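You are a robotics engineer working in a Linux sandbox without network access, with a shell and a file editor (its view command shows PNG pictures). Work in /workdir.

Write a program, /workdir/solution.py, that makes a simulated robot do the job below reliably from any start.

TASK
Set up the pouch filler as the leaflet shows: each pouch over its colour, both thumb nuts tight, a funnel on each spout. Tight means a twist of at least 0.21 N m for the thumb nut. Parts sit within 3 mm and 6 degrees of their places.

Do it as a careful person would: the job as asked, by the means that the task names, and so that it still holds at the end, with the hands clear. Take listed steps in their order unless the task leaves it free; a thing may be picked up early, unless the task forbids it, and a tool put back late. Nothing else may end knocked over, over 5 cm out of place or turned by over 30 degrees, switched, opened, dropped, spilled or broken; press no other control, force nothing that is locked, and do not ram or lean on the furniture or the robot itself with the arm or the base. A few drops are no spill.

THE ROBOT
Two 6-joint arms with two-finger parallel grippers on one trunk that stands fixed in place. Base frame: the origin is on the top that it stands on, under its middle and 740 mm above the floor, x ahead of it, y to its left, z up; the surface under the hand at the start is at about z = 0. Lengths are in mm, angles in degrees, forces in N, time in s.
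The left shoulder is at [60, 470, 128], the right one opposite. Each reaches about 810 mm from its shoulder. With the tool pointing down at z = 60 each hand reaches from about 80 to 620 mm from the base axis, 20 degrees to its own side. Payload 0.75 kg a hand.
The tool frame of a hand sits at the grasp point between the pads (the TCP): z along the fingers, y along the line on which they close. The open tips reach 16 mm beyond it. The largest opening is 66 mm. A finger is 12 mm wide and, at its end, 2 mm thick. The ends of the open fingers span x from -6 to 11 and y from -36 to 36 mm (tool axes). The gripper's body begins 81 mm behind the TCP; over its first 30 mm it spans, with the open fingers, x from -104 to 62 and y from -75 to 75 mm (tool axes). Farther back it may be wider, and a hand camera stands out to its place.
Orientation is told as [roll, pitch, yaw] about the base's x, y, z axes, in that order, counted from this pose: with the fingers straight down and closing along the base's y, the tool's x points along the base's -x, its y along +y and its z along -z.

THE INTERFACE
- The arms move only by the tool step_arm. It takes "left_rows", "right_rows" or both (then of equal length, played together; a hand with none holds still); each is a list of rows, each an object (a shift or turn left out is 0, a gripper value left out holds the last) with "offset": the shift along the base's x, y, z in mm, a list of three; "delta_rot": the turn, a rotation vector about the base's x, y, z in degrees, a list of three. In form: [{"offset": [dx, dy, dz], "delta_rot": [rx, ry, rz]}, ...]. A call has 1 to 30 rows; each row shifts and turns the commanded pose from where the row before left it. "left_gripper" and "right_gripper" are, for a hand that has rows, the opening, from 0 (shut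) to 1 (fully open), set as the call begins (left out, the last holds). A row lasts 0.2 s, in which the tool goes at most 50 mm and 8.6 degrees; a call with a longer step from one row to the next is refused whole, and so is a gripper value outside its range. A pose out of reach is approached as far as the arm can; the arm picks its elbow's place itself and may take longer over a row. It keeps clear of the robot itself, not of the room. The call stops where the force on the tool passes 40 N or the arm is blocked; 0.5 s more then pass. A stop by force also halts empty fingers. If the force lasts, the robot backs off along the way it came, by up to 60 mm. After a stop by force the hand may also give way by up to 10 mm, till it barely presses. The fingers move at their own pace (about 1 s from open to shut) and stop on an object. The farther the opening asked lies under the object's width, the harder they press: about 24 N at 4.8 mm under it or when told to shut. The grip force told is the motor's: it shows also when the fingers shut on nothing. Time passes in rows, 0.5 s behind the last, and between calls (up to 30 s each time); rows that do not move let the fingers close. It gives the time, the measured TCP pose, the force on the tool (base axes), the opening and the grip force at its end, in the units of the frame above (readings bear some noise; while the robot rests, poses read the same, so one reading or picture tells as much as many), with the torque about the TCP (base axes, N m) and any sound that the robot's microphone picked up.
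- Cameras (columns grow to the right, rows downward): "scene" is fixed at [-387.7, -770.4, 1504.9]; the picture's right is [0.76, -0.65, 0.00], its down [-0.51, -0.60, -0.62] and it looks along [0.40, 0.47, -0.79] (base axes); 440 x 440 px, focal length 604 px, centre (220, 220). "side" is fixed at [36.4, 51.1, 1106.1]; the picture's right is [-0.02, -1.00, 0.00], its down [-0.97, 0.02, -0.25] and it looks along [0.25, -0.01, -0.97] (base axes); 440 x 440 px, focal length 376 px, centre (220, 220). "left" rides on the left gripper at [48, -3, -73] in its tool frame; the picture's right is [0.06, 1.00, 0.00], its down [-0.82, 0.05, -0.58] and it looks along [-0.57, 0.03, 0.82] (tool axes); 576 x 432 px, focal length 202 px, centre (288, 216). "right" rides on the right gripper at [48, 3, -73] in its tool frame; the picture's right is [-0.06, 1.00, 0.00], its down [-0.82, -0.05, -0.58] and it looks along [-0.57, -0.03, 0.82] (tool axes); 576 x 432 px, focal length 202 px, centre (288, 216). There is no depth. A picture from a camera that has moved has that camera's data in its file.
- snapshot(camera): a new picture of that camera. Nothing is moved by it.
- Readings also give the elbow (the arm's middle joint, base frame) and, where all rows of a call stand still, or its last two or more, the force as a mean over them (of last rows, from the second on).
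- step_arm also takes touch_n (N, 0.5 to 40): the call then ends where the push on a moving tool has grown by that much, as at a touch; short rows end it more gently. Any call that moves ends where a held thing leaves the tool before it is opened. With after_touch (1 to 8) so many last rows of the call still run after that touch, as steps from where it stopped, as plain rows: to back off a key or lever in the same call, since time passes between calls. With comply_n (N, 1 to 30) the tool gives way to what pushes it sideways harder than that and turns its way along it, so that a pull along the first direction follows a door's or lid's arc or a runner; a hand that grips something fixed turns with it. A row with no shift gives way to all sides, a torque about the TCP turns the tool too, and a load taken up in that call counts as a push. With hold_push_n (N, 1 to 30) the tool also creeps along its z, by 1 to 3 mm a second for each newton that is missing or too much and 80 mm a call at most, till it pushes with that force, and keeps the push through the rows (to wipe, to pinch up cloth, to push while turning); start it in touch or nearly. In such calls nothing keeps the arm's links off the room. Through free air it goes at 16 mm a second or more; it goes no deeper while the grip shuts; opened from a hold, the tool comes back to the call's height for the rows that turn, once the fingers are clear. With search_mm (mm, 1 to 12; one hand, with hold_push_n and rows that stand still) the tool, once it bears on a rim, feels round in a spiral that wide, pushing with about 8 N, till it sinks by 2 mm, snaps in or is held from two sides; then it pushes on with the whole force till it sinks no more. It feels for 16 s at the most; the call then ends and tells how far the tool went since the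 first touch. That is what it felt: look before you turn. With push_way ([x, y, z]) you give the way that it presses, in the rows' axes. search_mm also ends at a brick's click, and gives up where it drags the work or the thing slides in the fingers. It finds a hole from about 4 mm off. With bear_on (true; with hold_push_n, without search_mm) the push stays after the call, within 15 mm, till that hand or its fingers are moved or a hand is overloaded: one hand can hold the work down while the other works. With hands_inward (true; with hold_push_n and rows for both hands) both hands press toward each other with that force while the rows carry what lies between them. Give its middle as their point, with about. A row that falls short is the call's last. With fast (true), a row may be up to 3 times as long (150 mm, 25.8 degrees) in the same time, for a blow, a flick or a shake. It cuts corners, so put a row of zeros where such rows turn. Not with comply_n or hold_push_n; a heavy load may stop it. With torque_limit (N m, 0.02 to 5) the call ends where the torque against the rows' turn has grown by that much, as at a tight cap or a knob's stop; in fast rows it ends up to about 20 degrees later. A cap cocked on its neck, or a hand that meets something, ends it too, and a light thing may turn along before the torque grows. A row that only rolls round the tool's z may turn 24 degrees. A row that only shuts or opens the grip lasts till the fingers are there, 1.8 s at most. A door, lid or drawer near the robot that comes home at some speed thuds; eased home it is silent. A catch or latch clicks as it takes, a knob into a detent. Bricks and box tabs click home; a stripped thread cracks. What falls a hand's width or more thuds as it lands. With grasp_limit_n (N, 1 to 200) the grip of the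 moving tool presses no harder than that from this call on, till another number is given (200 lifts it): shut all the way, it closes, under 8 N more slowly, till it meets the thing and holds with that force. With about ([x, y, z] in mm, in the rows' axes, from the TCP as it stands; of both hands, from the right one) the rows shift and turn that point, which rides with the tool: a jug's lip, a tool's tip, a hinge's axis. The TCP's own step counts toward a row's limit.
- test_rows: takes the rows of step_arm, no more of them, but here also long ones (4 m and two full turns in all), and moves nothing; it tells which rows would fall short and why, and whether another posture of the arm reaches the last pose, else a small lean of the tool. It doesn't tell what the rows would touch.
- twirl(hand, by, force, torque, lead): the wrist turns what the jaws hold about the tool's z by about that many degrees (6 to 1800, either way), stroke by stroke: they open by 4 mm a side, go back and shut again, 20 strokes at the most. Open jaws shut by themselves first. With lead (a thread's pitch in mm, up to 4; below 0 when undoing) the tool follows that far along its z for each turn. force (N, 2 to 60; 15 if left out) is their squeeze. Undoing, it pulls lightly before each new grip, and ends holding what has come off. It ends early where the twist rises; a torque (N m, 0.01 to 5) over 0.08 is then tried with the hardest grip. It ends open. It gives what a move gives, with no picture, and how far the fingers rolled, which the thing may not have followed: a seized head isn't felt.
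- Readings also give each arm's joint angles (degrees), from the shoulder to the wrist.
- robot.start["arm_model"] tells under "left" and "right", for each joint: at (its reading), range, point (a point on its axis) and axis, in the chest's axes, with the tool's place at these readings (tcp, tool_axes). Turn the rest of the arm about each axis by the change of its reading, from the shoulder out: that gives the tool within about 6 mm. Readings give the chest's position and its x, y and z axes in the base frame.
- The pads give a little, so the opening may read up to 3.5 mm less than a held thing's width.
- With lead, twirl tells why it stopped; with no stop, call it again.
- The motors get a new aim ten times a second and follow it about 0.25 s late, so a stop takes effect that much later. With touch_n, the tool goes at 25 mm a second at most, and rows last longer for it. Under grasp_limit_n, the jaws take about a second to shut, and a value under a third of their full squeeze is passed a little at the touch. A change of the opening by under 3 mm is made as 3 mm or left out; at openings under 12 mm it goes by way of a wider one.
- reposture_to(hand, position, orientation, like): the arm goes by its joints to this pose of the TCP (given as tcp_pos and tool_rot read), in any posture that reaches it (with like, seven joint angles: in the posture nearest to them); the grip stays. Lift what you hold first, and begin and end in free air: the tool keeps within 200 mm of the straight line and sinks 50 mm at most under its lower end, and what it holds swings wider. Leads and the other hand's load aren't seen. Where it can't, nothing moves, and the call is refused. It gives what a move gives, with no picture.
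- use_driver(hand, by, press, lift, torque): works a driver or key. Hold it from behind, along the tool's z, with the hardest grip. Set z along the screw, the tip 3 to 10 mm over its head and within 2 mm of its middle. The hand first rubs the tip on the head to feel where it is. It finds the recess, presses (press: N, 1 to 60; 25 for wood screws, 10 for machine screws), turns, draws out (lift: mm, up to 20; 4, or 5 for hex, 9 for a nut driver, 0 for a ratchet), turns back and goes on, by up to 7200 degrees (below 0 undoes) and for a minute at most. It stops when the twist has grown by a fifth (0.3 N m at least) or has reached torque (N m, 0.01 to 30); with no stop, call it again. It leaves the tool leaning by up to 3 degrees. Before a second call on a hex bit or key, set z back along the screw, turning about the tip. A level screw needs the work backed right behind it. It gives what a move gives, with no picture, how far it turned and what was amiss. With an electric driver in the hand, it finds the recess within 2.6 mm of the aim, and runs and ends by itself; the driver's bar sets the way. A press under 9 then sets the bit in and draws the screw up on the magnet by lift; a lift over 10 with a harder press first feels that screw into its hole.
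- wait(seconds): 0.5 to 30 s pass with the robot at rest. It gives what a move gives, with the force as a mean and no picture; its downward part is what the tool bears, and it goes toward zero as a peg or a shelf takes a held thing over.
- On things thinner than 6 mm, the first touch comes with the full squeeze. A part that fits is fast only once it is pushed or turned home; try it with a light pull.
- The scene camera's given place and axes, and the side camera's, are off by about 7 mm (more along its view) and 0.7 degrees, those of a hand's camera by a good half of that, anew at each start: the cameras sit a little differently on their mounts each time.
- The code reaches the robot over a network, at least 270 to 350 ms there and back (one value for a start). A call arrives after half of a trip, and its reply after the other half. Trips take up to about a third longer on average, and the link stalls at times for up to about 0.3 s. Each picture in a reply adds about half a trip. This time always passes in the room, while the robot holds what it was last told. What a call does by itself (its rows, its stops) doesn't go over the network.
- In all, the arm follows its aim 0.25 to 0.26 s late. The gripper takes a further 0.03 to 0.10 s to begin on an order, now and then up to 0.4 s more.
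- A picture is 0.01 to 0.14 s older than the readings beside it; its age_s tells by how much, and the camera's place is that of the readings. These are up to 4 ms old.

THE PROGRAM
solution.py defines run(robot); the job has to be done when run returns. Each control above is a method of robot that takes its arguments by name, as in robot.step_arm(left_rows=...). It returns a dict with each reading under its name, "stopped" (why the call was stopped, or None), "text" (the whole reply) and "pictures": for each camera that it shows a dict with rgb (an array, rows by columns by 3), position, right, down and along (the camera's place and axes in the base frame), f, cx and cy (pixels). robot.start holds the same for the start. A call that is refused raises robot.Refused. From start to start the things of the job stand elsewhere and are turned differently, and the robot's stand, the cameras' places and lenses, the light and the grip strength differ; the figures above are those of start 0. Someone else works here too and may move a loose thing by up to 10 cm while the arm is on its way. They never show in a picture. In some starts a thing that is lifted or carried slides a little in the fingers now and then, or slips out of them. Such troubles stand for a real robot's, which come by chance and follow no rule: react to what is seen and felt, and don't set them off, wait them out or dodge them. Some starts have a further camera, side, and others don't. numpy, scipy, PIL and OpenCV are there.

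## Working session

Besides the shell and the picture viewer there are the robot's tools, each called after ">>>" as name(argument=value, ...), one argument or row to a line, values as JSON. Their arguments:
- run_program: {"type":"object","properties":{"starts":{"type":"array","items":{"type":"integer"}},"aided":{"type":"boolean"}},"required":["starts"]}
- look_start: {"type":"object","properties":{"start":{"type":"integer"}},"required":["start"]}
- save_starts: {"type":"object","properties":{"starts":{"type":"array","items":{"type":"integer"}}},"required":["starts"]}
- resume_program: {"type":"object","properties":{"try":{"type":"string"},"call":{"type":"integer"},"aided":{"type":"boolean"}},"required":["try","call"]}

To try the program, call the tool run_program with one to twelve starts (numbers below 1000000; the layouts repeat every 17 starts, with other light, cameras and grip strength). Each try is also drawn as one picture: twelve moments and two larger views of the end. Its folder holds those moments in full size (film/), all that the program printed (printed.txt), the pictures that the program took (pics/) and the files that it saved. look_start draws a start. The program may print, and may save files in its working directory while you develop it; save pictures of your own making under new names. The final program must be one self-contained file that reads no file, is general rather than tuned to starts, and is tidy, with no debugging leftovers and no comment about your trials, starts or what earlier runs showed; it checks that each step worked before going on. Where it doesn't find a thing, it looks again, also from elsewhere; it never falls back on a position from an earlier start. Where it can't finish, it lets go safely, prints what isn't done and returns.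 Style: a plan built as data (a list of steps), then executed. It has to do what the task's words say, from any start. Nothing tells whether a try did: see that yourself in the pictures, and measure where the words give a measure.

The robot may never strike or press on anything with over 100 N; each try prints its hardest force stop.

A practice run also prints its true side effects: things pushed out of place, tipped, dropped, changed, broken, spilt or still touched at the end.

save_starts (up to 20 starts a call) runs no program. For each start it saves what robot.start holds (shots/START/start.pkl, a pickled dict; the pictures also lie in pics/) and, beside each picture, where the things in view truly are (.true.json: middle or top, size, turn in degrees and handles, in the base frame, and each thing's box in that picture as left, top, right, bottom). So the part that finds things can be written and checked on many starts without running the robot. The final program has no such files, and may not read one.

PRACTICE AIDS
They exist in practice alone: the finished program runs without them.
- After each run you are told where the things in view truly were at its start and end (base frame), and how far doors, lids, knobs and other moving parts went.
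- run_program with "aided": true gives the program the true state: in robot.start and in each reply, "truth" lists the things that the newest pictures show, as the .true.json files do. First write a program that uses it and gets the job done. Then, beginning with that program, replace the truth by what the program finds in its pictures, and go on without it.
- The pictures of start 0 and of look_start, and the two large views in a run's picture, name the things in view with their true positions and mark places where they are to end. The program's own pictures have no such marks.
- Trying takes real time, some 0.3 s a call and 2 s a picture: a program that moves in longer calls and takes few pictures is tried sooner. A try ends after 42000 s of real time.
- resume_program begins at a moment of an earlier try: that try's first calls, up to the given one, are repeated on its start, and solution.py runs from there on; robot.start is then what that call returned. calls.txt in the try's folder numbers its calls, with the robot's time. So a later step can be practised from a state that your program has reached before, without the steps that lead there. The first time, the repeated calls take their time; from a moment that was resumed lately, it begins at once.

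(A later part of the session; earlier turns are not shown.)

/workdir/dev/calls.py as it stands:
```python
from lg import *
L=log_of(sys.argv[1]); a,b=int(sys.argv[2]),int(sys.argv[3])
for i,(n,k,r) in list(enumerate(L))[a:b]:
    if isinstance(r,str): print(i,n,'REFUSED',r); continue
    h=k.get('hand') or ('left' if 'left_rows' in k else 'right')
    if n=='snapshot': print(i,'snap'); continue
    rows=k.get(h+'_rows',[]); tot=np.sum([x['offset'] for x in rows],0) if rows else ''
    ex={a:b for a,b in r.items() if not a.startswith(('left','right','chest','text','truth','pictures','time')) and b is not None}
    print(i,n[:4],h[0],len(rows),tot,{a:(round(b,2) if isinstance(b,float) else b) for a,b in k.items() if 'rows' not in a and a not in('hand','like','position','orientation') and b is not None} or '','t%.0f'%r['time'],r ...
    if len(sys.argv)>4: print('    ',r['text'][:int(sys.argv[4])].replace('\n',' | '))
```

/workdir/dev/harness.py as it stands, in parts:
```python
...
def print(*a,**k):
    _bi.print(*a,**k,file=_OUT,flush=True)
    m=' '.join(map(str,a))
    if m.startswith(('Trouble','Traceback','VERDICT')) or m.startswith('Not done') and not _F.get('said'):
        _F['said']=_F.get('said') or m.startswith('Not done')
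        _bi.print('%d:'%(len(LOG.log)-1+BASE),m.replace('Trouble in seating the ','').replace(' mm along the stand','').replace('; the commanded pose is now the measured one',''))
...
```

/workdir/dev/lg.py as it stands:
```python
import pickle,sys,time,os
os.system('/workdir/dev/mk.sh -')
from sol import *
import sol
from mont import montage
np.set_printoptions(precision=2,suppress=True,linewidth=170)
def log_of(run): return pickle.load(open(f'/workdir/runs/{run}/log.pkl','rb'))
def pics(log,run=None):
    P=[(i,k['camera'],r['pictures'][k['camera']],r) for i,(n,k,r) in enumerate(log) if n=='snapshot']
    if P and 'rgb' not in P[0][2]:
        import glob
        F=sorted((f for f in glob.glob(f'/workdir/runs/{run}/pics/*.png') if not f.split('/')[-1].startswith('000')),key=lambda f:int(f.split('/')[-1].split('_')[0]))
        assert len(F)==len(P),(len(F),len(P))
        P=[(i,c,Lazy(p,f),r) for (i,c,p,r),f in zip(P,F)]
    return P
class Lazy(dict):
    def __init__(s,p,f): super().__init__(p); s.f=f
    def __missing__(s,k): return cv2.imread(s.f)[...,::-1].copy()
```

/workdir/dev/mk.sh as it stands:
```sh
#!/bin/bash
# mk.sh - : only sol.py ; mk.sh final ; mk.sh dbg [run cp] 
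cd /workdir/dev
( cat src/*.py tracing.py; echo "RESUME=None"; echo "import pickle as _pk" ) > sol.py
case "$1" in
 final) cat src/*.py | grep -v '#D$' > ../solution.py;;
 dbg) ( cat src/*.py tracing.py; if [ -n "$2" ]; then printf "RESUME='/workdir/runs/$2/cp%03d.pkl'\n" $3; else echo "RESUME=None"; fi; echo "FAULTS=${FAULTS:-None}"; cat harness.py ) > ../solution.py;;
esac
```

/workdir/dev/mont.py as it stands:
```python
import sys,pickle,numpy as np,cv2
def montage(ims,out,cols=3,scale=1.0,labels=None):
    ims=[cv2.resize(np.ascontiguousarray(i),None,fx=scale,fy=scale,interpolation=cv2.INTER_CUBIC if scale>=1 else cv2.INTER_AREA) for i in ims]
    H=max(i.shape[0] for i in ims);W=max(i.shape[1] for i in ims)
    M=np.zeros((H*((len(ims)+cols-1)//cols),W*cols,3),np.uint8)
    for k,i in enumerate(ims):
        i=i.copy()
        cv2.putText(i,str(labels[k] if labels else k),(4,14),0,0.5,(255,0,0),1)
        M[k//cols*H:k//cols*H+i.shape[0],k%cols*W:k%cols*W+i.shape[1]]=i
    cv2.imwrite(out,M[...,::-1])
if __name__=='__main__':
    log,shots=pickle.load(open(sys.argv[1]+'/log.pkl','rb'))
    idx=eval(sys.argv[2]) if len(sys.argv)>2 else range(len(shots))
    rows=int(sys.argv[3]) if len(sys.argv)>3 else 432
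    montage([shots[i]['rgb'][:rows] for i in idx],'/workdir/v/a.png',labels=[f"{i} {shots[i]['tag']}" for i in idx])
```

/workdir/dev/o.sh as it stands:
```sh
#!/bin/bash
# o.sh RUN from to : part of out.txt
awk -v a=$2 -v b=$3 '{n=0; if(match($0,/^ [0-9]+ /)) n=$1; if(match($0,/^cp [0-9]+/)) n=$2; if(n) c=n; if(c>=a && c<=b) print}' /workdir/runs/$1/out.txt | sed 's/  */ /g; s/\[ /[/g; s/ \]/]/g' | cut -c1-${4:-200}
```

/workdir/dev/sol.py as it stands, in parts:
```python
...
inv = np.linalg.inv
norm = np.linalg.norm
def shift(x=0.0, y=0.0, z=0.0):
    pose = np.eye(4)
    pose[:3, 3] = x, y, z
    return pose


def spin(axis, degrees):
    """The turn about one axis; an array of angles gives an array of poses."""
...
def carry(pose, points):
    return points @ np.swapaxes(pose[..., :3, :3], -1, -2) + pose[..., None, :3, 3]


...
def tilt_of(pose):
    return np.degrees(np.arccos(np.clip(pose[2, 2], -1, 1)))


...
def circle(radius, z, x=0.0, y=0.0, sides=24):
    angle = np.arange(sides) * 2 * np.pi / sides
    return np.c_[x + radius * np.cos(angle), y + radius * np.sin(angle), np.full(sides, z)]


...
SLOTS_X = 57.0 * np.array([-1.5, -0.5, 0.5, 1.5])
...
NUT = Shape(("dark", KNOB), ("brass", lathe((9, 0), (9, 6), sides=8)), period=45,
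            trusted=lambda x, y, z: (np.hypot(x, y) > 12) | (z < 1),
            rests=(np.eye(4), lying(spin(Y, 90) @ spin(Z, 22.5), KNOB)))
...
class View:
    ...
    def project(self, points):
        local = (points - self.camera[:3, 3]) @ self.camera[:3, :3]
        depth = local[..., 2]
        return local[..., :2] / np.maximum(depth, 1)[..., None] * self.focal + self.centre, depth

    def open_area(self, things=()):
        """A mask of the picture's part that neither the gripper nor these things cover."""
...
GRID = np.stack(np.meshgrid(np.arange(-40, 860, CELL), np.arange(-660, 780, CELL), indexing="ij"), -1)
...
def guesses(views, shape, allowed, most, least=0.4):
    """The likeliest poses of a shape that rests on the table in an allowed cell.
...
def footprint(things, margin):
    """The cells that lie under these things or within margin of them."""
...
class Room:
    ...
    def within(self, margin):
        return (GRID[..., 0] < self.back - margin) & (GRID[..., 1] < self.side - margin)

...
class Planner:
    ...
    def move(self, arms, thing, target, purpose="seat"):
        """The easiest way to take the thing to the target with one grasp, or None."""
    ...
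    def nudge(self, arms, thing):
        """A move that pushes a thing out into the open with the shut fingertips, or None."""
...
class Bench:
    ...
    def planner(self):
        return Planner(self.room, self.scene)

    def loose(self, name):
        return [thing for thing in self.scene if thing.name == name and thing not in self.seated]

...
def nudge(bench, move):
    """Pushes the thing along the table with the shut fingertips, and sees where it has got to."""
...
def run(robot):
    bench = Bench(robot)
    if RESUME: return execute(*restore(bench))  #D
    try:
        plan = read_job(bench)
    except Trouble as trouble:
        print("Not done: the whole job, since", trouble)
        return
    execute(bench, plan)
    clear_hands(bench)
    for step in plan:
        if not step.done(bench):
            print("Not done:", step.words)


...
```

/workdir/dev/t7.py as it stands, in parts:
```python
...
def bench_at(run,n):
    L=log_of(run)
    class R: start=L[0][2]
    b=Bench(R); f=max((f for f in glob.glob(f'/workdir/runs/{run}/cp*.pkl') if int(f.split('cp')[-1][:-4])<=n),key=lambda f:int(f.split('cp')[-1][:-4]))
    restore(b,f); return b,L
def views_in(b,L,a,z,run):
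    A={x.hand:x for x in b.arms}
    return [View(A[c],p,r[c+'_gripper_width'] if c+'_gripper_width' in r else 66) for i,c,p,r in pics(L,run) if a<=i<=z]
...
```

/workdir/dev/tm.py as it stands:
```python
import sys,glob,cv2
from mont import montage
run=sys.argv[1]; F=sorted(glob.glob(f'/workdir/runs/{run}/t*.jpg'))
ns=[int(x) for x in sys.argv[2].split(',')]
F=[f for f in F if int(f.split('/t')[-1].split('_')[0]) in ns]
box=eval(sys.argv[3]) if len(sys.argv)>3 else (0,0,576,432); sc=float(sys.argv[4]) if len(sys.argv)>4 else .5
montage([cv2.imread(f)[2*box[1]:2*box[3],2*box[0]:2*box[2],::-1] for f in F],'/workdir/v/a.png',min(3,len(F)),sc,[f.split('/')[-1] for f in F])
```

```bash
cd /workdir/dev; sed -n '1,145p' src/d_finding.py
```

```text
# ------------------------------------------------------------------- finding things

CELL = 4.0
GRID = np.stack(np.meshgrid(np.arange(-40, 860, CELL), np.arange(-660, 780, CELL), indexing="ij"), -1)
LEVELS = np.array([8.0, 17, 30, 42, 54, 74, 94])
SHOWN = 0.45
UPRIGHT = np.array([20, 20, 2, 0.02, 0.02, 15])
TUMBLED = np.array([20, 20, 10, 12, 12, 15])


def spread_of(thing):
    return UPRIGHT if tilt_of(thing.pose) < 0.3 else TUMBLED


def top_view(view, image, z):
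    """The image laid onto the grid at height z, and how sharp it is there."""
    corner = np.array([[CELL, 0, GRID[0, 0, 0]], [0, CELL, GRID[0, 0, 1]], [0, 0, z], [0, 0, 1]])
    lens = np.array([[view.focal, 0, view.centre[0]], [0, view.focal, view.centre[1]], [0, 0, 1]])
    warp = (lens @ inv(view.camera)[:3] @ corner)[:, [1, 0, 2]]
    laid = cv2.warpPerspective(image, warp, GRID.shape[1::-1], flags=cv2.INTER_LINEAR | cv2.WARP_INVERSE_MAP)
    rows, columns = np.ogrid[:GRID.shape[0], :GRID.shape[1]]
    depth = (warp[2, 0] * columns + warp[2, 1] * rows + warp[2, 2]).astype(np.float32)
    return laid.astype(np.float32) / 255, (depth > 20) * (200 / np.maximum(depth, 200))**2


def evidence(views, colour, levels, known=()):
    """For each level and cell: 1 where all pictures show the colour, -1 where they see through it.

    The parts of the pictures that the known things cover do not count.
    """
    votes, weights = np.zeros((2, len(levels)) + GRID.shape[:2], np.float32)
    for view in views:
        image = np.dstack([view.colours[colour], view.colours["table"], view.open_area(known)])
        for k, z in enumerate(levels):
            laid, sharpness = top_view(view, image, z)
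            weight = sharpness * laid[..., 2]
            votes[k] += weight * (laid[..., 0] - 2 * laid[..., 1])
            weights[k] += weight
    return np.clip(votes / (weights + 0.02), -1, 1)


def stencil(shape, pose, levels):
    """Weights that reward the shape's cross-sections and penalise a fringe around them."""
    half = int(norm(carry(pose, shape.corners)[:, :2], axis=1).max() / CELL) + 4
    steps = CELL * np.arange(-half, half + 1)
    points = np.stack(np.meshgrid(steps, steps, levels, indexing="ij"), -1)
    outside = np.moveaxis(shape.distance(carry(inv(pose), points)), -1, 0)
    inside = outside < 0
    covered = np.minimum.accumulate(outside[::-1])[::-1]
    fringe = (covered > 1) & (covered < 11) & (inside.sum((1, 2)) > 0)[:, None, None]
    return (inside / inside.sum() - 0.6 * fringe / fringe.sum()).astype(np.float32)


def guesses(views, shape, allowed, most, least=0.4):
    """The likeliest poses of a shape that rests on the table in an allowed cell.

    A lying shape looks much the same after a quarter turn, so each is given in all four ways.
    """
    levels = LEVELS[LEVELS < shape.pieces[0][:, 2].max()]
    layers = evidence(views, shape.colour, levels)
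    results = []
    for rest in shape.rests:
        rest = shift(*-carry(rest, shape.centre[None])[0, :2]) @ rest
        poses = shape.headings(rest, min(20, 800 / shape.radius))
        scores = np.array([sum(cv2.filter2D(layer, -1, weights, borderType=cv2.BORDER_CONSTANT)
                               for layer, weights in zip(layers, stencil(shape, pose, levels))
                               if weights.any()) for pose in poses])
        best = np.where(allowed, scores.max(0), -1)
        for _ in range(most):
            cell = np.unravel_index(best.argmax(), best.shape)
            if best[cell] > least:
                ways = turns(90 if tilt_of(rest) > 1 else 360) @ poses[scores[:, cell[0], cell[1]].argmax()]
                results += [(best[cell], pose) for pose in shift(*GRID[cell]) @ ways]
            best[norm(GRID - GRID[cell], axis=-1) < 0.5 * shape.radius] = -1
    return [pose for _, pose in sorted(results, key=lambda result: -result[0])]


def tumbles(views, scene, shape, origin):
    """Likely poses, of any turn and height, for a shape that has fallen from the origin pose."""
    step = 8.0
    levels = np.arange(-step, 200, step)
    known = [thing for thing in scene if thing.shape.colour == shape.colour]
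    layers = evidence(views, shape.colour, levels, known)
    layers[0] = -1
    points = RANDOM.uniform(-1, 1, (3000, 3)) * (shape.corners.max(0) - shape.middle + 12)
    outside = shape.distance(points + shape.middle)
    inner, fringe = points[outside < 0][:60], points[(outside > 3) & (outside < 12)][:60]

    def scores(poses):
        cells = (carry(poses, np.r_[inner, fringe]) - (*GRID[0, 0], -step)) / (CELL, CELL, step)
        values = map_coordinates(layers, np.moveaxis(cells, -1, 0)[[Z, X, Y]], order=1, mode="nearest")
        return values[:, :len(inner)].mean(1) - 0.6 * values[:, len(inner):].mean(1)

    start = origin @ shift(*shape.middle)
    steps = RANDOM.normal(size=(12000, 6)) * (90, 90, 0, 100, 100, 100) * RANDOM.random((12000, 1))
    steps[:, Z] = -RANDOM.random(12000) * start[Z, 3]
    poses = nudged(start, steps)
    straight_down = poses[norm(steps[:, [0, 1, 3, 4, 5]], axis=1).argsort()[:12]]
    poses = poses[scores(poses).argsort()[-120:]]
    for size in np.geomspace(12, 2, 120):
        others = nudged(poses, RANDOM.normal(size=(len(poses), 6)) * size * np.repeat([1, 70 / shape.radius], 3))
        poses = np.where((scores(others) > scores(poses))[:, None, None], others, poses)
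    return list(np.r_[poses[scores(poses).argsort()[::-2][:40]], straight_down] @ shift(*-shape.middle))


def overlap(thing, other):
    """Whether the thing's core lies inside the other thing."""
    core = carry(thing.pose, (thing.shape.corners + thing.shape.middle) / 2)
    inside = other.shape.distance(carry(inv(other.pose), core)) < 0
    return inside.mean() > 0.2


def find(views, scene, name, shape, count, poses):
    """Up to count things of this shape, near these poses, that the pictures show and the scene lacks.

    Of poses that look much alike, those that stand upright and don't sink into the table are the likelier.
    """
    scored = []
    for pose in poses:
        thing = Thing(name, shape, pose)
        adjust(views, scene, {thing: spread_of(thing)}, (8, 5, 3, 2), steady=True)
        share, size = support(views, scene, thing)
        sunk = max(-carry(thing.pose, shape.corners)[:, Z].min(), 0)
        if share > SHOWN and size > 5 and sunk < 3 + shape.rough:
            odds = 0.05 * (tilt_of(thing.pose) < 0.3) - 0.035 * sunk / shape.rough
            scored.append(((share - SHOWN + odds) * size, thing))
    trace_find(scored)  #D
    found, twins = [], [thing for thing in scene if thing.shape is shape]
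    for _, thing in sorted(scored, key=lambda item: -item[0]):
        if len(found) < count and not any(overlap(thing, other) for other in found + twins):
            found.append(thing)
    return found


def footprint(things, margin):
    """The cells that lie under these things or within margin of them."""
    mask = np.zeros(GRID.shape[:2], np.uint8)
    for thing in things:
        cells = (carry(thing.pose, thing.shape.corners)[:, 1::-1] - GRID[0, 0, ::-1]) / CELL
        cv2.fillConvexPoly(mask, cv2.convexHull(cells.round().astype(np.int32)), 1)
    return distances(mask) <= margin
```

```bash
cd /workdir/dev; ./o.sh 027_start81 1120 1200 170 | head -8; ./o.sh 027_start81 199 226 170 | head -10; ls /workdir/runs/027_start81/t11[23]* /workdir/runs/027_start81/t22*; python calls.py 027_start81 1126 1137 | cut -c1-150
```

```text
cp 1120 NUDGE nut right 6.2 [149. -354.] [238. -368.] lean 40>40 tilt 176>176
 1126 approach nut s0.89/33 e[-2.3 1.2 -0.1] y0.0 t176.8/180 slip [0.1 -0.2 -1.1 0. -0. -0.]
 1128 approach nut s0.91/32 e[-2.3 1.3 0.2] y0.0 t177.4/180 slip [-0. -0. -0.5 0. 0. -0.]
 1130 approach nut s0.96/26 e[-2.4 1.5 0.3] y0.0 t177.5/180 slip [0. -0. -0.1 0. 0. 0.]
scene sta[353 -16] hol[459 330] fun[412 367] fun[307 393] fun[600 265] fun[566 441]T71 gauge [2.5 0.4]
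VERDICT nudge nut [89. -14. -9.] [([154.0, -368.0, 10.0], 180)] [([154.0, -368.0, 10.0], 180)]
cp 199 STEP rack left 1.2 [195. 276.] [355. -16.] lean 10>10 tilt 0>0
 204 approach rack s0.99/66 e[-0.6 0.8 0.7] y-0.3 t0.0/0 slip [-0.1 -0.1 1. 0.1 -0. -0.]
 206 approach rack s0.93/40 e[-0.7 0.8 0.6] y-0.3 t0.0/0 slip [0. -0. 0.9 0.1 0. 0.]
 209 approach rack s0.94/31 e[-0.8 0.8 0.5] y-0.2 t0.0/0 slip [0. 0. 0.9 0. 0. -0.]
 gripped 16.6 [-0.4 -0.6 -0.1] 27.4
 follow rack 0.42>0.46 kept
 216 pick rack s0.42/11 e[-0.8 2.3 -0.7] y0.1 t0.1/0 slip [0. 0. 0. 0. 0. 0.]
 follow rack 0.00>0.63 [3.1 0.1 -4.6 0.3 -2.7 3.5]
 222 seat stand s0.20/4 e[0. 0. -1.1] y-0.1 t0.0/0 rack s0.65/16 e[4.8 -0.4 -0.1] y3.0 t2.4/0 slip [-0. -0. 0. -0. 0. 0.]
 follow rack 0.53>0.93 [-3.4 -0. -0.3 -0.4 2.9 -3.6]
/workdir/runs/027_start81/t1126_approach.jpg
/workdir/runs/027_start81/t1128_approach.jpg
/workdir/runs/027_start81/t1130_approach.jpg
/workdir/runs/027_start81/t222_seat.jpg
/workdir/runs/027_start81/t224_seat.jpg
1126 snap
1127 step r 6 [  0.7    1.95 -26.87]  t2389 [148.1, -352.2, 64.2] [-0.5, 1.1, 0.8] w 0.0 21.3 
1128 snap
1129 step r 5 [  1.15  -0.11 -12.66]  t2391 [148.2, -352.5, 51.8] [-0.5, 0.7, 0.8] w 0.0 20.9 
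1130 snap
1131 step r 2 [-0.55  0.69 -9.45]  t2393 [148.0, -353.3, 43.1] [-0.4, 1.4, 0.8] w 0.0 21.1 
1132 step r 2 [-0.28  0.83 -6.7 ]  t2394 [148.3, -353.1, 35.5] [0.1, 0.4, 0.6] w 0.0 21.2 
1133 step r 2 [-0.57  0.52 -8.08]  t2396 [148.2, -350.1, 31.5] [-3.4, 2.7, 23.5] w 0.0 20.9 
1134 step r 13 [ 88.84 -15.08  -4.27]  t2399 [232.3, -369.7, 21.9] [-1.5, -1.5, 0.4] w 0.0 21.2 
1135 step r 5 [ 0.02  0.85 12.07]  t2401 [233.0, -370.1, 29.6] [0.7, 0.1, -1.7] w 0.0 21.3 
1136 step r 5 [-1.54  1.04 14.31]  t2403 [232.3, -370.4, 44.5] [-0.2, -0.9, -2.4] w 0.0 21.3 
```

```bash
cd /workdir/dev; python tm.py 027_start81 1126,222,224 "(0,0,576,432)" 0.55
```

```text
(no output)
```

View /workdir/v/a.png

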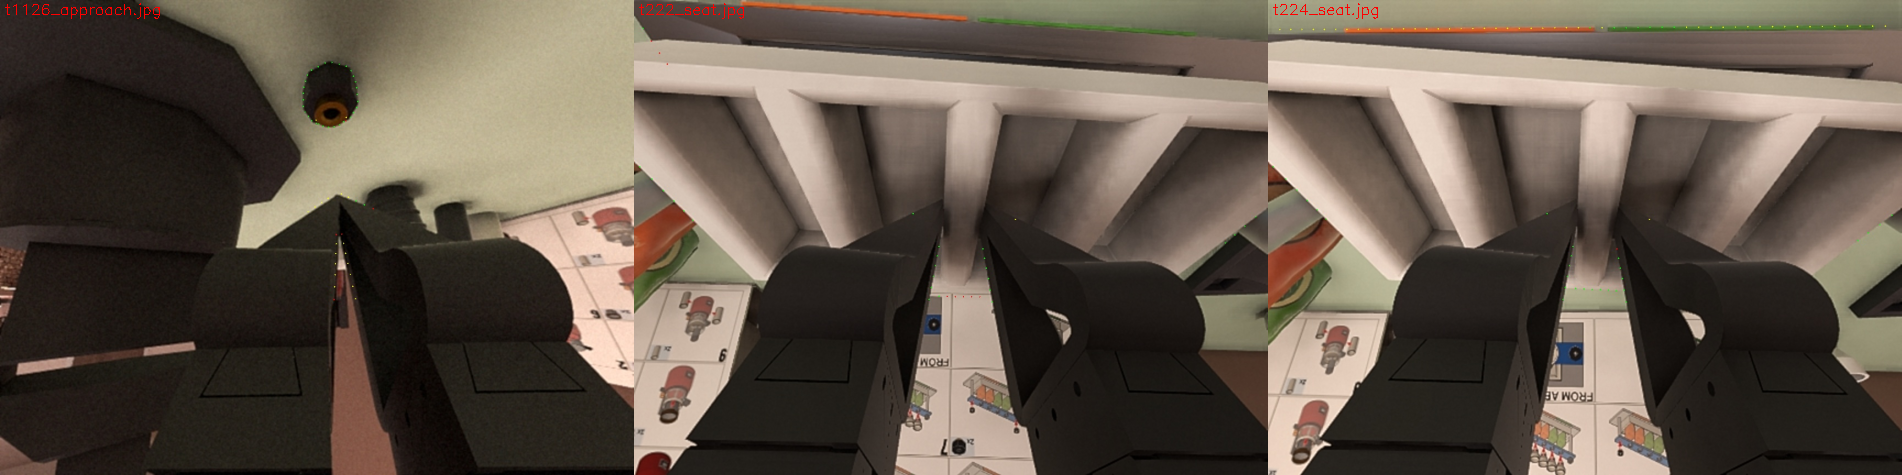

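```bash
cd /workdir/dev; ./o.sh 027_start81 223 226 170 | head -3; ./o.sh 027_start89 1080 1135 190 | head -12; grep -a "^cp 1[2-9]\|^cp 2\|^scene" /workdir/runs/027_start89/out.txt | sed 's/  */ /g; s/\[ /[/g' | cut -c1-130 | tail -34
```

```text
 224 seat stand s0.15/52 e[0. 0. -1.1] y-0.1 t0.0/0 rack s0.94/16 e[1.1 -0.1 -0.5] y-0.6 t2.6/2 slip [0. 0. 0. 0. 0. 0.]
Trouble in seating the rack at +0 mm along the stand: the stand is no longer where it was seen
 follow rack 0.59>0.61 kept
 1116 measure stand s0.97/71 e[0. 0. -0.8] y0.1 t0.1/0 nut s0.87/27 e[-0.1 0.4 0.5] y0.0 t0.7/0 slip [-0. -0.7 -0.7 -0.1 -0. 0.]
 result [0.5 0.4 0.8 -0.8 0.2 9.7]
cp 1117 STEP funnel left 1.2 [585. 277.] [352. -87.] lean 40>40 tilt 0>0
 follow funnel 0.02>0.26 [7.5 -0.8 4.1 -2.5 8.3 3.7]
 1122 approach funnel s0.30/55 e[-42.2 6.2 12.4] y0.0 t12.5/72 slip [0.4 -0.5 -0.3 0.2 0.3 0.]
Trouble in seating the funnel at -86 mm along the stand: the funnel is no longer where it was seen
scene sta[353 -6] hol[449 320] fun[324 234] fun[408 278] fun[478 198] fun[651 283]T71 gauge [-4.1 -0.8]
scene bri[236 -6] sta[354 -6] rac[128 300] hol[449 320] kal[342 -322] kal[183 -332] car[481 -141] car[122 -42] nut[435 -218] nut[4
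cp 125 STEP rack left 2.5 [131. 293.] [346. -6.] lean 20>20 tilt 0>0
cp 166 STEP kale right 0.7 [186. -332.] [353. 77.] lean 30>30 tilt 0>0
scene bri[86 140] sta[353 -6] hol[449 320] kal[342 -321] car[481 -141] car[122 -41] nut[186 -81] nut[439 -306] fun[324 234] fun[40
cp 263 STEP kale right 0.7 [340. -324.] [353. 77.] lean 30>30 tilt 0>0
scene bri[86 140] sta[354 -6] hol[449 320] nut[186 -81] nut[440 -305] fun[324 234] fun[408 278] fun[478 198] fun[587 273] car[355 
scene sta[354 -6] hol[449 320] fun[324 234] fun[408 278] fun[478 198] fun[587 273] nut[450 -317] gauge [-3.4 -0.7]
scene sta[353 -6] hol[449 320] fun[324 234] fun[408 278] fun[478 198] fun[651 283]T71 gauge [-4.1 -0.8]
cp 1227 STEP funnel left 0.7 [480. 200.] [353. -32.] lean 30>30 tilt 0>0
cp 1265 STEP funnel left 0.3 [325. 235.] [353. 23.] lean 20>20 tilt 0>0
cp 1305 NUDGE funnel left 2.9 [648. 316.] [574. 250.] lean 40>40 tilt 72>72
scene sta[353 -6] hol[447 321] fun[642 266]T72 gauge [-3.5 -0.5]
cp 1388 Trouble in seating the funnel at +86 mm along the stand: no way to take the funnel was found
scene sta[354 -5] hol[447 320] fun[642 266]T72 gauge [-3.4 -0.5]
cp 1442 NUDGE funnel left 5.4 [658. 281.] [571. 302.] lean 20>20 tilt 72>72
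scene sta[353 -5] hol[447 320] fun[619 263]T71 gauge [-3.8 -0.3]
cp 1525 NUDGE funnel left 2.7 [620. 293.] [576. 261.] lean 40>40 tilt 72>72
scene sta[353 -5] hol[447 320] fun[613 243]T71 gauge [-3.6 -0.2]
cp 1610 NUDGE funnel left 5.7 [628. 261.] [544. 295.] lean 20>20 tilt 72>72
scene sta[353 -5] hol[447 320] fun[605 227]T71 gauge [-3.7 -0.5]
cp 1693 Trouble in seating the funnel at +86 mm along the stand: no way to take the funnel was found
scene sta[354 -6] hol[447 320] fun[606 226]T71 gauge [-3.4 -0.8]
cp 1749 Trouble in seating the funnel at +86 mm along the stand: no way to take the funnel was found
scene sta[354 -6] hol[447 320] fun[606 227]T71 gauge [-3.3 -0.5]
cp 1806 Trouble in seating the funnel at +86 mm along the stand: no way to take the funnel was found
scene sta[353 -6] hol[447 320] fun[606 226]T71 gauge [-3.6 -0.7]
cp 1862 NUDGE funnel left 7.7 [625. 244.] [540. 271.] lean 20>20 tilt 72>72
scene sta[353 -5] hol[447 320] fun[563 224]T69 gauge [-3.5 -0.4]
cp 1941 NUDGE funnel left 2.2 [592. 256.] [520. 188.] lean 40>40 tilt 69>69
scene sta[353 -6] hol[447 320] fun[477 210]T72 gauge [-3.5 -0.8]
cp 2037 STEP funnel left 2.8 [469. 195.] [353. 92.] lean 16>60 tilt 72>0
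scene sta[354 -6] hol[447 320] fun[462 114] gauge [-3.5 -0.5]
```

```bash
cd /workdir/dev; cat > t29.py <<'E'
from lg import *
import glob
# history of seated pouches (truth relative to stand)
for run in sys.argv[1:]:
    L=log_of(run); st=None; H={}
    for i,(n,k,r) in enumerate(L):
        T=r.get('truth') if isinstance(r,dict) else None
        if not T: continue
        for t in T:
            if 'stand' in t['name']: st=t
        for t in T:
            if 'pouch' in t['name'] and 'rack' not in t['name'] and abs(t['centre'][2]-72)<2 and st:
                S=shift(*st['centre'][:2],0)@spin(Z,st['yaw']%180); p=carry(inv(S),np.array([t['centre']]))[0]; s=int(np.argmin(abs(SLOTS_X-p[0])))
                v=(int(round(p[0]-SLOTS_X[s])),int(round(p[1])),int((t['yaw']-st['yaw']+180)%180-90))
                h=H.setdefault(s,[])
                if not h or abs(np.subtract(h[-1][1],v)).max()>=2: h.append((i,v))
    print(run)
    for s in sorted(H): print('  ',s,' '.join('%d:%s'%(i,str(v).replace(' ','')) for i,v in H[s]))
E
python t29.py 027_start87 027_start85 027_start65 027_start81; grep -a "^cp\|result" /workdir/runs/027_start87/out.txt | sed 's/  */ /g; s/\[ /[/g' | cut -c1-90 | sed -n 8,40p
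```

```text
027_start87
   0 336:(-143,-75,3) 375:(-232,-31,53) 393:(0,1,0) 524:(0,-1,1) 743:(0,-2,6)
   1 353:(-1,-1,0) 524:(0,-1,2)
   2 314:(1,-2,0) 317:(0,0,1)
   3 273:(1,1,0)
027_start85
   0 373:(0,-2,1)
   1 333:(0,-1,4)
   2 289:(-1,-1,-3)
   3 247:(0,0,-2)
027_start65
   0 179:(-132,-134,-60) 304:(-51,236,-60) 322:(0,-3,0) 323:(-2,-2,0) 324:(0,-4,-1) 325:(2,-3,-2) 362:(2,-1,-1) 363:(0,-2,-1) 365:(0,-4,-1) 383:(2,-4,-2) 404:(2,-2,-2) 405:(0,0,0)
   1 281:(0,-3,0) 282:(0,-1,0) 284:(2,-2,0) 764:(0,-1,0)
   2 238:(0,-1,1) 508:(-1,-3,1) 806:(-1,-1,1)
   3 198:(0,-1,0) 403:(2,-1,0) 482:(1,-3,0)
027_start81
   0 436:(-33,-129,-55) 602:(-128,-18,4) 624:(0,-3,0)
   1 536:(-1,0,1) 537:(0,-2,1) 539:(0,-3,5) 558:(-1,-3,7) 576:(-2,0,2)
   2 454:(1,-2,0) 475:(1,0,0) 495:(-1,2,-1)
   3 416:(-1,0,0)
cp 281 STEP kale right 0.3 [228. -332.] [364. 18.] lean 20>20 tilt 0>0
 result [-1.2 -0.5 -0.3 0. -0. 1. ]
cp 322 STEP carrot right 0.1 [446. -234.] [365. -37.] lean 10>10 tilt 0>0
 result [-0. 0.9 0.3 -0. -0. 1.2]
cp 360 STEP carrot right 0.1 [403. -325.] [366. -94.] lean 10>10 tilt 0>0
 result [-1.6 1.3 -0.1 0. 0. -0.2]
cp 398 cp 398 STEP bridge right 0.4 [88. -212.] [364. -8.] lean 10>10 tilt 0>0
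 result [0.7 1. -0.3 0. -0.6 -0.1]
cp 440 STEP nut left 2.2 [218. -16.] [361. 140.] lean 0>0 tilt 0>0
 result [0.4 0.3 2.4 0.1 -0.1 -0.2]
cp 486 TIGHTEN left
 result [-0.2 -0.4 0.3 0.2 0.1 8.4]
cp 559 RELAY nut right 4.8 [52. -57.] [125. -88.] lean 45>45 tilt 0>0
cp 590 STEP nut right 2.0 [122. -83.] [368. -160.] lean 0>0 tilt 0>0
 result [0.1 -1.1 1.5 0.3 -0. -0.3]
cp 632 TIGHTEN right
 result [0.6 -0.6 1.5 0.4 0.1 16.4]
cp 707 STEP funnel right 0.8 [163. 189.] [366. -98.] lean 30>30 tilt 0>0
 result [-0.4 0.1 0.2 0.1 -0.7 0. ]
cp 750 STEP funnel left 0.7 [415. 421.] [365. -35.] lean 30>30 tilt 0>0
 result [0.4 0.2 -0.2 -0.1 -0.1 -0.1]
cp 787 STEP funnel left 0.3 [489. 151.] [364. 19.] lean 20>20 tilt 0>0
 result [-0.2 -0. -0.7 -0.5 -0.4 -0. ]
cp 824 RELAY funnel left 3.8 [383. 213.] [338. 268.] lean 18>13 tilt 71>72
cp 859 STEP funnel left 1.5 [290. 266.] [363. 81.] lean 32>40 tilt 71>0
 result [-0.2 0.1 -0.4 0.4 0.4 -0.1]
cp 898 follow carrot 0.43>0.48 kept
cp 930 VERDICT r1.0 b1.4 p0.7 f1.6 p0.7y2 f1.6 p1.6y6 f0.7 p0.7y2 f0.7 n1.4 n0.4 cpu 122
```

```bash
cd /workdir/dev; ./o.sh 027_start87 707 749 170 | tail -8; python calls.py 027_start87 729 746 | cut -c1-150; python - <<'E'
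from lg import *
L=log_of('027_start87')
for i in range(715,790):
    T=L[i][2].get('truth') if isinstance(L[i][2],dict) else None
    if T and L[i][0]=='snapshot': print(i,[(t['name'][6:12],t['centre'],t['yaw'],t['tilt']) for t in T if 'carrot' in t['name'] or 'small funnel' in t['name'] and t['centre'][2]>100])
E
```

```text
 gripped 51.1 [-0.4 0.2 -1.1] 19.7
 725 pick funnel s0.82/58 e[1.2 3.1 0.4] y0.0 t0.7/1 slip [0.9 1.3 -0.7 -0.2 0.1 -0.2]
 follow funnel 0.78>0.92 [-0.9 0.1 0.4 1.1 1.7 -1.1]
 730 seat stand s0.97/30 e[0. 0. -1.2] y0.2 t0.0/0 funnel s0.93/26 e[-2.6 -1.3 0.2] y0.0 t1.1/1 slip [-1.6 -1.1 -0.3 0.2 -0.6 -0.]
 733 seat stand s0.97/30 e[0. 0. -1.2] y0.2 t0.0/0 funnel s0.88/23 e[-2.1 -1.9 0.6] y0.0 t0.1/2 slip [-1.5 -0.7 0.3 0. -0.7 -0.1]
 over [0.6 -0.8 16.] z4 [1. 1.1 9.7] press [1. 0.8 9.8] search [-2.8 -0.6 0.2] end [-2.8 -0.6 0.2 1.4 -0.8 -0.5]
 749 measure stand s0.97/30 e[0. 0. -1.2] y0.2 t0.0/0 funnel s0.95/19 e[-2. -0.4 -0.3] y0.0 t0.7/0 slip [-1.7 0.1 -0.2 -0.1 -0.7 0.1]
 result [-0.4 0.1 0.2 0.1 -0.7 0.]
729 step r 2 [-1.87  1.38 -0.34]  t1421 [368.6, -93.5, 252.1] [1.0, 0.1, 2.1] w 51.1 19.8 
730 snap
731 step r 8 [  2.41   1.54 -41.51]  t1424 [370.1, -93.2, 212.2] [0.3, 0.0, 0.6] w 51.1 19.5 
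732 step r 2 [2.41 2.25 1.59]  t1426 [371.2, -91.3, 210.9] [-1.1, -0.1, -0.3] w 51.1 20.1 
733 snap
734 step r 5 [  1.34  -4.41 -10.92]  t1428 [372.4, -93.1, 200.7] [1.2, 0.7, 1.5] w 51.1 19.8 
735 step r 2 [0.25 1.32 3.8 ]  t1429 [371.9, -93.5, 200.8] [-2.1, -1.9, -2.2] w 51.1 19.9 
736 step r 2 [-1.8   2.78  1.43]  t1431 [371.1, -91.5, 202.9] [-2.4, -1.5, -1.8] w 51.1 19.6 
737 step r 2 [ 4.05 -1.89  0.32]  t1432 [372.9, -92.6, 202.9] [-0.7, -0.5, 0.5] w 51.1 20.1 
738 step r 2 [-3.51  1.4  -7.87]  t1433 [373.0, -90.8, 200.3] [-0.3, 0.6, 1.1] w 51.1 20.3 
739 step r 2 [ 1.17 -2.28 -5.79]  t1434 [373.1, -90.9, 196.5] [0.2, 0.7, 3.0] w 51.1 19.4 
740 step r 2 [-0.48 -1.17 -5.1 ]  t1436 [373.7, -91.1, 196.6] [-0.1, -0.7, 10.7] w 51.1 19.7 
741 step r 8 [0 0 0] {'hold_push_n': 6, 'push_way': [0, 0, -1]} t1438 [373.7, -91.2, 196.6] [0.3, 0.5, 6.4] w 51.1 19.7 
742 repo r 0   t1439 [373.6, -91.3, 196.7] [-0.7, -0.3, 1.7] w 51.1 19.8 
743 step r 8 [0 0 0] {'hold_push_n': 6, 'push_way': [0, 0, -1], 'search_mm': 6} t1454 [370.2, -93.0, 187.1] [0.0, 0.8, 0.8] w 50.9 19.4 {'stopped': 's
744 repo r 0   t1455 [370.3, -93.1, 187.0] [-0.7, 0.2, -1.0] w 50.9 19.1 
745 step r 3 [0. 0. 0.] {'right_gripper': 1.0} t1457 [369.9, -93.8, 186.8] [-1.2, -1.0, -0.5] w 66.1 0.0 
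717 [('carrot', [371.0, -92.0, 72.0], 2.0, 0), ('carrot', [370.0, -35.0, 72.0], -177.0, 0)]
725 [('carrot', [371.0, -92.0, 72.0], 2.0, 0), ('carrot', [370.0, -35.0, 72.0], -177.0, 0)]
730 [('funnel', [372.0, -93.0, 212.0], -99.0, 1), ('carrot', [371.0, -92.0, 72.0], 2.0, 0), ('carrot', [370.0, -35.0, 72.0], -177.0, 0)]
733 [('funnel', [373.0, -89.0, 171.0], -99.0, 2), ('carrot', [371.0, -92.0, 72.0], 2.0, 0), ('carrot', [370.0, -35.0, 72.0], -177.0, 0)]
749 [('funnel', [372.0, -92.0, 148.0], -100.0, 0), ('carrot', [372.0, -92.0, 72.0], 7.0, 0), ('carrot', [370.0, -35.0, 72.0], -177.0, 0)]
754 [('funnel', [372.0, -92.0, 148.0], -100.0, 0), ('carrot', [372.0, -92.0, 72.0], 7.0, 0), ('carrot', [370.0, -35.0, 72.0], -177.0, 0)]
756 [('funnel', [372.0, -92.0, 148.0], -100.0, 0), ('carrot', [372.0, -92.0, 72.0], 7.0, 0), ('carrot', [370.0, -35.0, 72.0], -177.0, 0)]
759 [('funnel', [372.0, -92.0, 148.0], -100.0, 0), ('carrot', [372.0, -92.0, 72.0], 7.0, 0), ('carrot', [370.0, -35.0, 72.0], -177.0, 0)]
766 [('funnel', [372.0, -92.0, 148.0], -100.0, 0), ('carrot', [372.0, -92.0, 72.0], 7.0, 0), ('carrot', [370.0, -35.0, 72.0], -177.0, 0)]
772 [('funnel', [372.0, -92.0, 148.0], -100.0, 0), ('funnel', [371.0, -37.0, 208.0], -158.0, 0), ('carrot', [372.0, -92.0, 72.0], 7.0, 0), ('carrot', [370.0, -35.0, 72.0], -177.0, 0)]
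774 [('funnel', [372.0, -92.0, 148.0], -100.0, 0), ('funnel', [371.0, -35.0, 168.0], -158.0, 1), ('carrot', [372.0, -92.0, 72.0], 7.0, 0), ('carrot', [370.0, -35.0, 72.0], -177.0, 0)]
786 [('funnel', [372.0, -92.0, 148.0], -100.0, 0), ('funnel', [371.0, -35.0, 148.0], -157.0, 0), ('carrot', [372.0, -92.0, 72.0], 7.0, 0), ('carrot', [370.0, -35.0, 72.0], -177.0, 0)]
```

```bash
cd /workdir/dev; cat > t30.py <<'E'
from lg import *
import glob,re,collections
Y=[];Pp=[];ch=[];ns=nf=0; miss=[]
for d in sorted(glob.glob('/workdir/runs/02*/out.txt')):
    run=d.split('/')[-2]; txt=open(d).read(); L=log_of(run)
    v=re.findall(r'VERDICT (r.*)',txt)
    if not v or 'Not done' in txt: continue
    for m in re.finditer(r'\b([rbpfn])([\d.]+)(?:y(-?\d+))?',v[-1]):
        if m[1]=='p': Y.append(abs(int(m[3] or 0)))
        Pp.append((m[1],float(m[2])))
    for m in re.finditer(r'seat .*funnel s(\S+)/\d+ e\[([^\]]*)\].*\n +over(.*)\n (\d+) measure',txt):
        nf+=1; s='search' in m[3]; ns+=s; n=int(m[4])
        def pouches(i):
            while not(isinstance(L[i][2],dict) and L[i][0]=='snapshot'): i-=1
            return [t for t in L[i][2].get('truth') or [] if 'empty' in t['name'] and abs(t['centre'][2]-72)<3]
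        if n>=len(L): continue
        A,B=pouches(n-1),pouches(n)
        dy=[abs((a['yaw']-b['yaw']+90)%180-90) for a in A for b in B if norm(np.subtract(a['centre'],b['centre']))<10]
        if dy: ch.append((s,max(dy)))
        if s: print(run,n,'e',m[2],re.sub(r'\s+',' ',m[3])[:120],dy)
print('yaw',sorted(collections.Counter(Y).items())); print(nf,ns); print(sorted(collections.Counter(ch).items()))
for k in 'rbpfn': print(k,np.percentile([x for a,x in Pp if a==k],[50,90,97,100]))
E
python t30.py
```

```text
021_start50 1428 e -0.5  2.1  1.6  [ 0.8 0.9 16.8] z4 [ 0.4 -1.2 10. ] press [ 0.2 -0.8 10. ] search [1.1 1.4 0.7] end [ 1.1 1.4 0.7 -1.6 0.1 -0.1] [0.0, 0.0, 4.0, 1.0]
021_start51 975 e 1.6 2.6 3.6  [-0.7 -0.7 15.3] z4 [1.3 1.1 3.4] press [1.4 0.6 3.5] search [ 3.6 -4. 2.4] end [ 3.6 -4. 2.4 -1.2 -0.1 0.3] [0.0, 0.0, 0.0, 0.0]
021_start53 983 e -1.8 -0.9  1.   [-0. -0.1 14.9] z4 [0.3 1.3 9.8] press [-0.2 0.7 10.1] search [-0.5 12.7 3.2] end [-0.5 12.7 3.2 1.5 -1.9 -0.2] [0.0, 0.0, 0.0, 2.0]
023_start64 1405 e -1.6  1.3 -0.5  [-1. -0.4 16.4] z4 [ 1.2 -1.2 8.9] press [ 1.3 -1.2 9. ] search [1.1 3.2 0.3] end [ 1.1 3.2 0.3 -1.1 0.2 0. ] [0.0, 2.0, 0.0, 0.0]
024_start68 752 e -2.  -3.9  1.8  [-0.3 0.2 15.7] z4 [ 0.1 -1.8 8.7] press [ 0.1 -2. 8.7] search [-1.4 -5.1 2.1] end [-1.4 -5.1 2.1 -2. -0.4 0.3] [0.0, 0.0, 0.0, 0.0]
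024_start71 971 e -0.6 -3.6 -2.4  [-0.2 -0.2 16. ] z4 [ 0.7 -1. 7.1] press [ 0.1 -1.6 7. ] search [-0.8 -6.8 -1.5] end [-0.8 -6.8 -1.5 -1.9 -1. 0.1] [0.0, 1.0, 0.0, 0.0]
024_start79 783 e 0.4 1.  0.5  [ 0.8 0.8 16.9] z4 [-0.5 -0.3 9.5] press [-0.4 0.1 9.3] search [ 1. 3.9 -0.7] end [ 1. 3.9 -0.7 -2. -0.5 -0.1] [0.0, 6.0, 0.0, 0.0]
027_start80 664 e 0.  0.  0.5  [-0.7 0.8 17.4] z4 [-0.6 -0.5 7.1] press [-1.2 0.3 6.3] search [0.1 2.1 1. ] end [ 0.1 2.1 1. -1.5 0.6 -2.5] [0.0, 0.0, 0.0, 0.0]
027_start80 706 e 0.6 0.8 0.4  [ 0.6 0.4 16.4] z4 [-0.8 -0.1 7.1] press [-1.1 0.6 7.1] search [-1.4 4. 0.7] end [-1.4 4. 0.7 -1.9 -0.6 -2.6] [0.0, 0.0, 1.0, 0.0]
027_start85 698 e  0.6 -0.6  0.9  [ 0. 0.5 16.6] z4 [0.4 0.8 7.1] press [0.2 1.3 6.7] search [1.1 0.6 0.1] end [ 1.1 0.6 0.1 -1. -0.4 0.7] [0.0, 0.0, 0.0, 0.0]
027_start86 937 e -0.5 -0.2 -0.2  [-0.7 0.6 17. ] z4 [-0. -0.1 7. ] press [-0.4 0.2 6.8] search [-0.7 -0. 0.3] end [-0.7 -0. 0.3 -1.6 -0.6 0.5] [0.0, 0.0, 0.0, 0.0]
027_start87 749 e -2.1 -1.9  0.6  [ 0.6 -0.8 16. ] z4 [1. 1.1 9.7] press [1. 0.8 9.8] search [-2.8 -0.6 0.2] end [-2.8 -0.6 0.2 1.4 -0.8 -0.5] [0.0, 0.0, 5.0, 0.0]
yaw [(0, 88), (2, 37), (3, 10), (4, 3), (5, 1), (6, 1)]
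140 13
[((False, 0.0), 112), ((False, 1.0), 12), ((True, 0.0), 5), ((True, 1.0), 2), ((True, 2.0), 2), ((True, 4.0), 1), ((True, 5.0), 1), ((True, 6.0), 1)]
r [1.  1.4 1.4 2.2]
b [1.   1.4  1.99 2.  ]
p [1.1 1.8 2.1 2.5]
f [1.1 2.1 2.1 3. ]
n [1.   1.51 2.   2.6 ]
```

```bash
cd /workdir/dev; cat > t21.py <<'E'
from t7 import *
run='027_start81'
for cp,a,z in((85,113,199),(199,225,342),(1210,1211,1286),(1286,1287,1362)):
    b,L=bench_at(run,cp); V=views_in(b,L,a,z,run)
    for t in b.loose('nut'):
        if t.pose[1,3]<50: b.scene.remove(t)
    V=[v for v in V][-34:] if cp==199 else V
    truth=np.array([156,-368.])
    print(cp,len(V),'seen in',[int(v.project(np.array([[156,-368,10.]]))[1][0]) for v in V if (lambda p,d:d>20 and (p>0).all() and (p<v.size).all() and v.open_area()[int(p[1]),int(p[0])])(*[x[0] for x in v.project(np.array([[156,-368,10.]]))])])
    for nm,al in(('all',True),('noclutter',b.room.lasting>0)):
        taken=footprint([t for t in b.scene if t.shape.colour=='dark'],0)
        G=guesses(V[:24],NUT,b.room.within(15)&~taken&al,6,-1)
        print('  ',nm,[tuple(p[:2,3].round().astype(int).tolist()) for p in G if tilt_of(p)<1])
    print('   lasting there',b.room.lasting[tuple(((truth-GRID[0,0])/4).round().astype(int))])
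E
python t21.py
```

```text
85 37 seen in [378, 412, 759, 389, 200, 259, 320, 314, 362, 326, 234, 355, 313, 269, 419, 211, 275]
   all [(404, -460), (304, -444), (280, -448), (156, -364), (32, 384), (152, -428)]
   noclutter [(156, -364), (68, 584), (-28, 584), (732, 224), (56, 584), (32, 584)]
   lasting there 12.7876
199 34 seen in [654, 245, 343, 255, 289, 337, 271, 800, 363, 325, 233, 355, 315, 270, 419, 212, 275]
   all [(404, -460), (160, -364), (-28, -628), (304, -444), (28, -384), (148, 428)]
   noclutter [(160, -364), (-16, 584), (44, 584), (-4, 584), (32, 584), (12, 584)]
   lasting there 12.7876
1210 34 seen in [328, 597, 344, 245, 338, 288, 306, 331, 283, 291, 298, 198, 420, 259, 329]
   all [(404, -460), (168, -376), (300, -440), (404, -472), (408, -492), (280, -448)]
   noclutter [(168, -376), (36, 584), (-28, 584), (728, 224), (24, 584), (4, 584)]
   lasting there 12.7876
1286 34 seen in [443, 668, 331, 342, 401, 339, 328, 331, 284, 292, 300, 200, 418, 218, 278]
   all [(404, -460), (168, -372), (408, -492), (404, -472), (304, -444), (280, -448)]
   noclutter [(168, -372), (728, 224), (720, 216), (160, -380), (584, -648), (412, 136)]
   lasting there 12.7876
```

```bash
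cd /workdir/dev; cat > t21.py <<'E'
from t7 import *
for run,cp,nm in (('027_start81',1120,'nut'),('024_start76',349,'carrot')):
    b,L=bench_at(run,cp); t=b.loose(nm)[0]; c=b.room.clutter
    for s in (0,5,10,15,20,30,999):
        b.room.clutter=c+s; m=b.planner.move(b.arms,t,t.pose,'relay'); n=None if m else b.planner.nudge(b.arms,t)
        print(nm,s,m and (round(m.cost,1),round(180-tilt_of(m.pick))),n and (round(n.cost,1),(n.place-n.pick)[:3,3].round()))
    b.room.clutter=c
    if nm=='nut':
        im=np.clip(c*3+60,0,255).astype(np.uint8); im[c<-4]=0
        im=cv2.cvtColor(cv2.resize(im,None,fx=4,fy=4,interpolation=cv2.INTER_NEAREST),cv2.COLOR_GRAY2BGR)
        px=lambda p:tuple(int(x) for x in (np.array(p[:2])-GRID[0,0]+2)[::-1])
        cv2.circle(im,px(t.middle),15,(0,0,255)); cv2.circle(im,px((60,-470)),45,(0,255,0)); cv2.circle(im,px((60,470)),45,(0,255,0))
        cv2.imwrite('/workdir/v/a.png',cv2.resize(im[::-1,::-1],None,fx=.7,fy=.7))
E
python t21.py
```

```text
nut 0 None (np.float64(6.3), array([ 88., -17.,  -9.]))
nut 5 None (np.float64(2.8), array([98., 14.,  0.]))
nut 10 None (np.float64(5.2), array([-47.,  77.,  -9.]))
nut 15 (np.float64(8.5), 21) None
nut 20 (np.float64(6.2), 21) None
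nut 30 (np.float64(3.0), 21) None
nut 999 (np.float64(0.6), 6) None
carrot 0 None (np.float64(6.6), array([-46.,  78.,  -9.]))
carrot 5 None (np.float64(6.2), array([-37.,  82.,  -9.]))
carrot 10 None (np.float64(4.9), array([80., 41., -9.]))
carrot 15 None (np.float64(4.9), array([-67.,  60.,  -9.]))
carrot 20 None (np.float64(2.1), array([-78.,  61.,   0.]))
carrot 30 None (np.float64(1.8), array([-52.,  13.,   0.]))
carrot 999 (np.float64(0.6), 1) None
```

View /workdir/v/a.png

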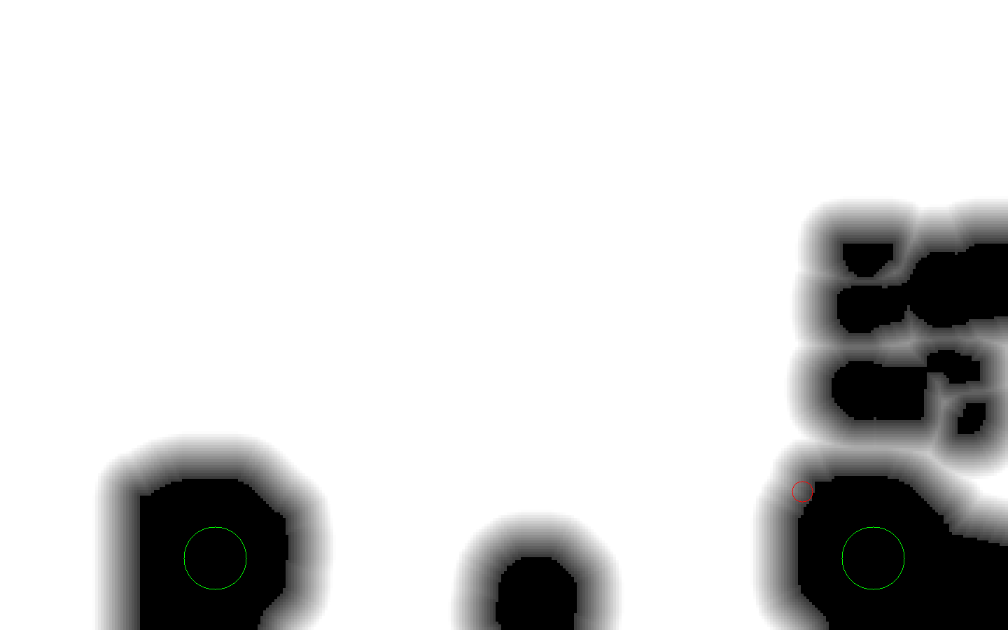

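```bash
cd /workdir/dev; grep -n "SHOULDER" src/a_geometry.py | head -3; cat > t21.py <<'E'
from t7 import *
b,L=bench_at('027_start81',1120); V=views_in(b,L,1126,1300,'027_start81')
ims=[]
for v in V:
    p,d=v.project(np.array([[60,-470,30.]]))
    if d[0]>20 and d[0]<420 and 30<p[0,0]<546 and 20<p[0,1]<200 or v is V[0]:
        im=np.clip(v.image[...,:3]*1.8,0,255).astype(np.uint8).copy()
        for r,z,c in((115,0,(255,0,0)),(115,20,(255,255,0)),(78,20,(0,255,0)),(78,70,(0,255,255))):
            for q in v.project(circle(r,z,60,-470,60))[0]: cv2.circle(im,tuple(q.round().astype(int).clip(-9999,9999)),1,c,-1)
        ims.append(im)
montage(ims[:3],'/workdir/v/a.png',3,1)
E
python t21.py
```

```text
(no output)
```

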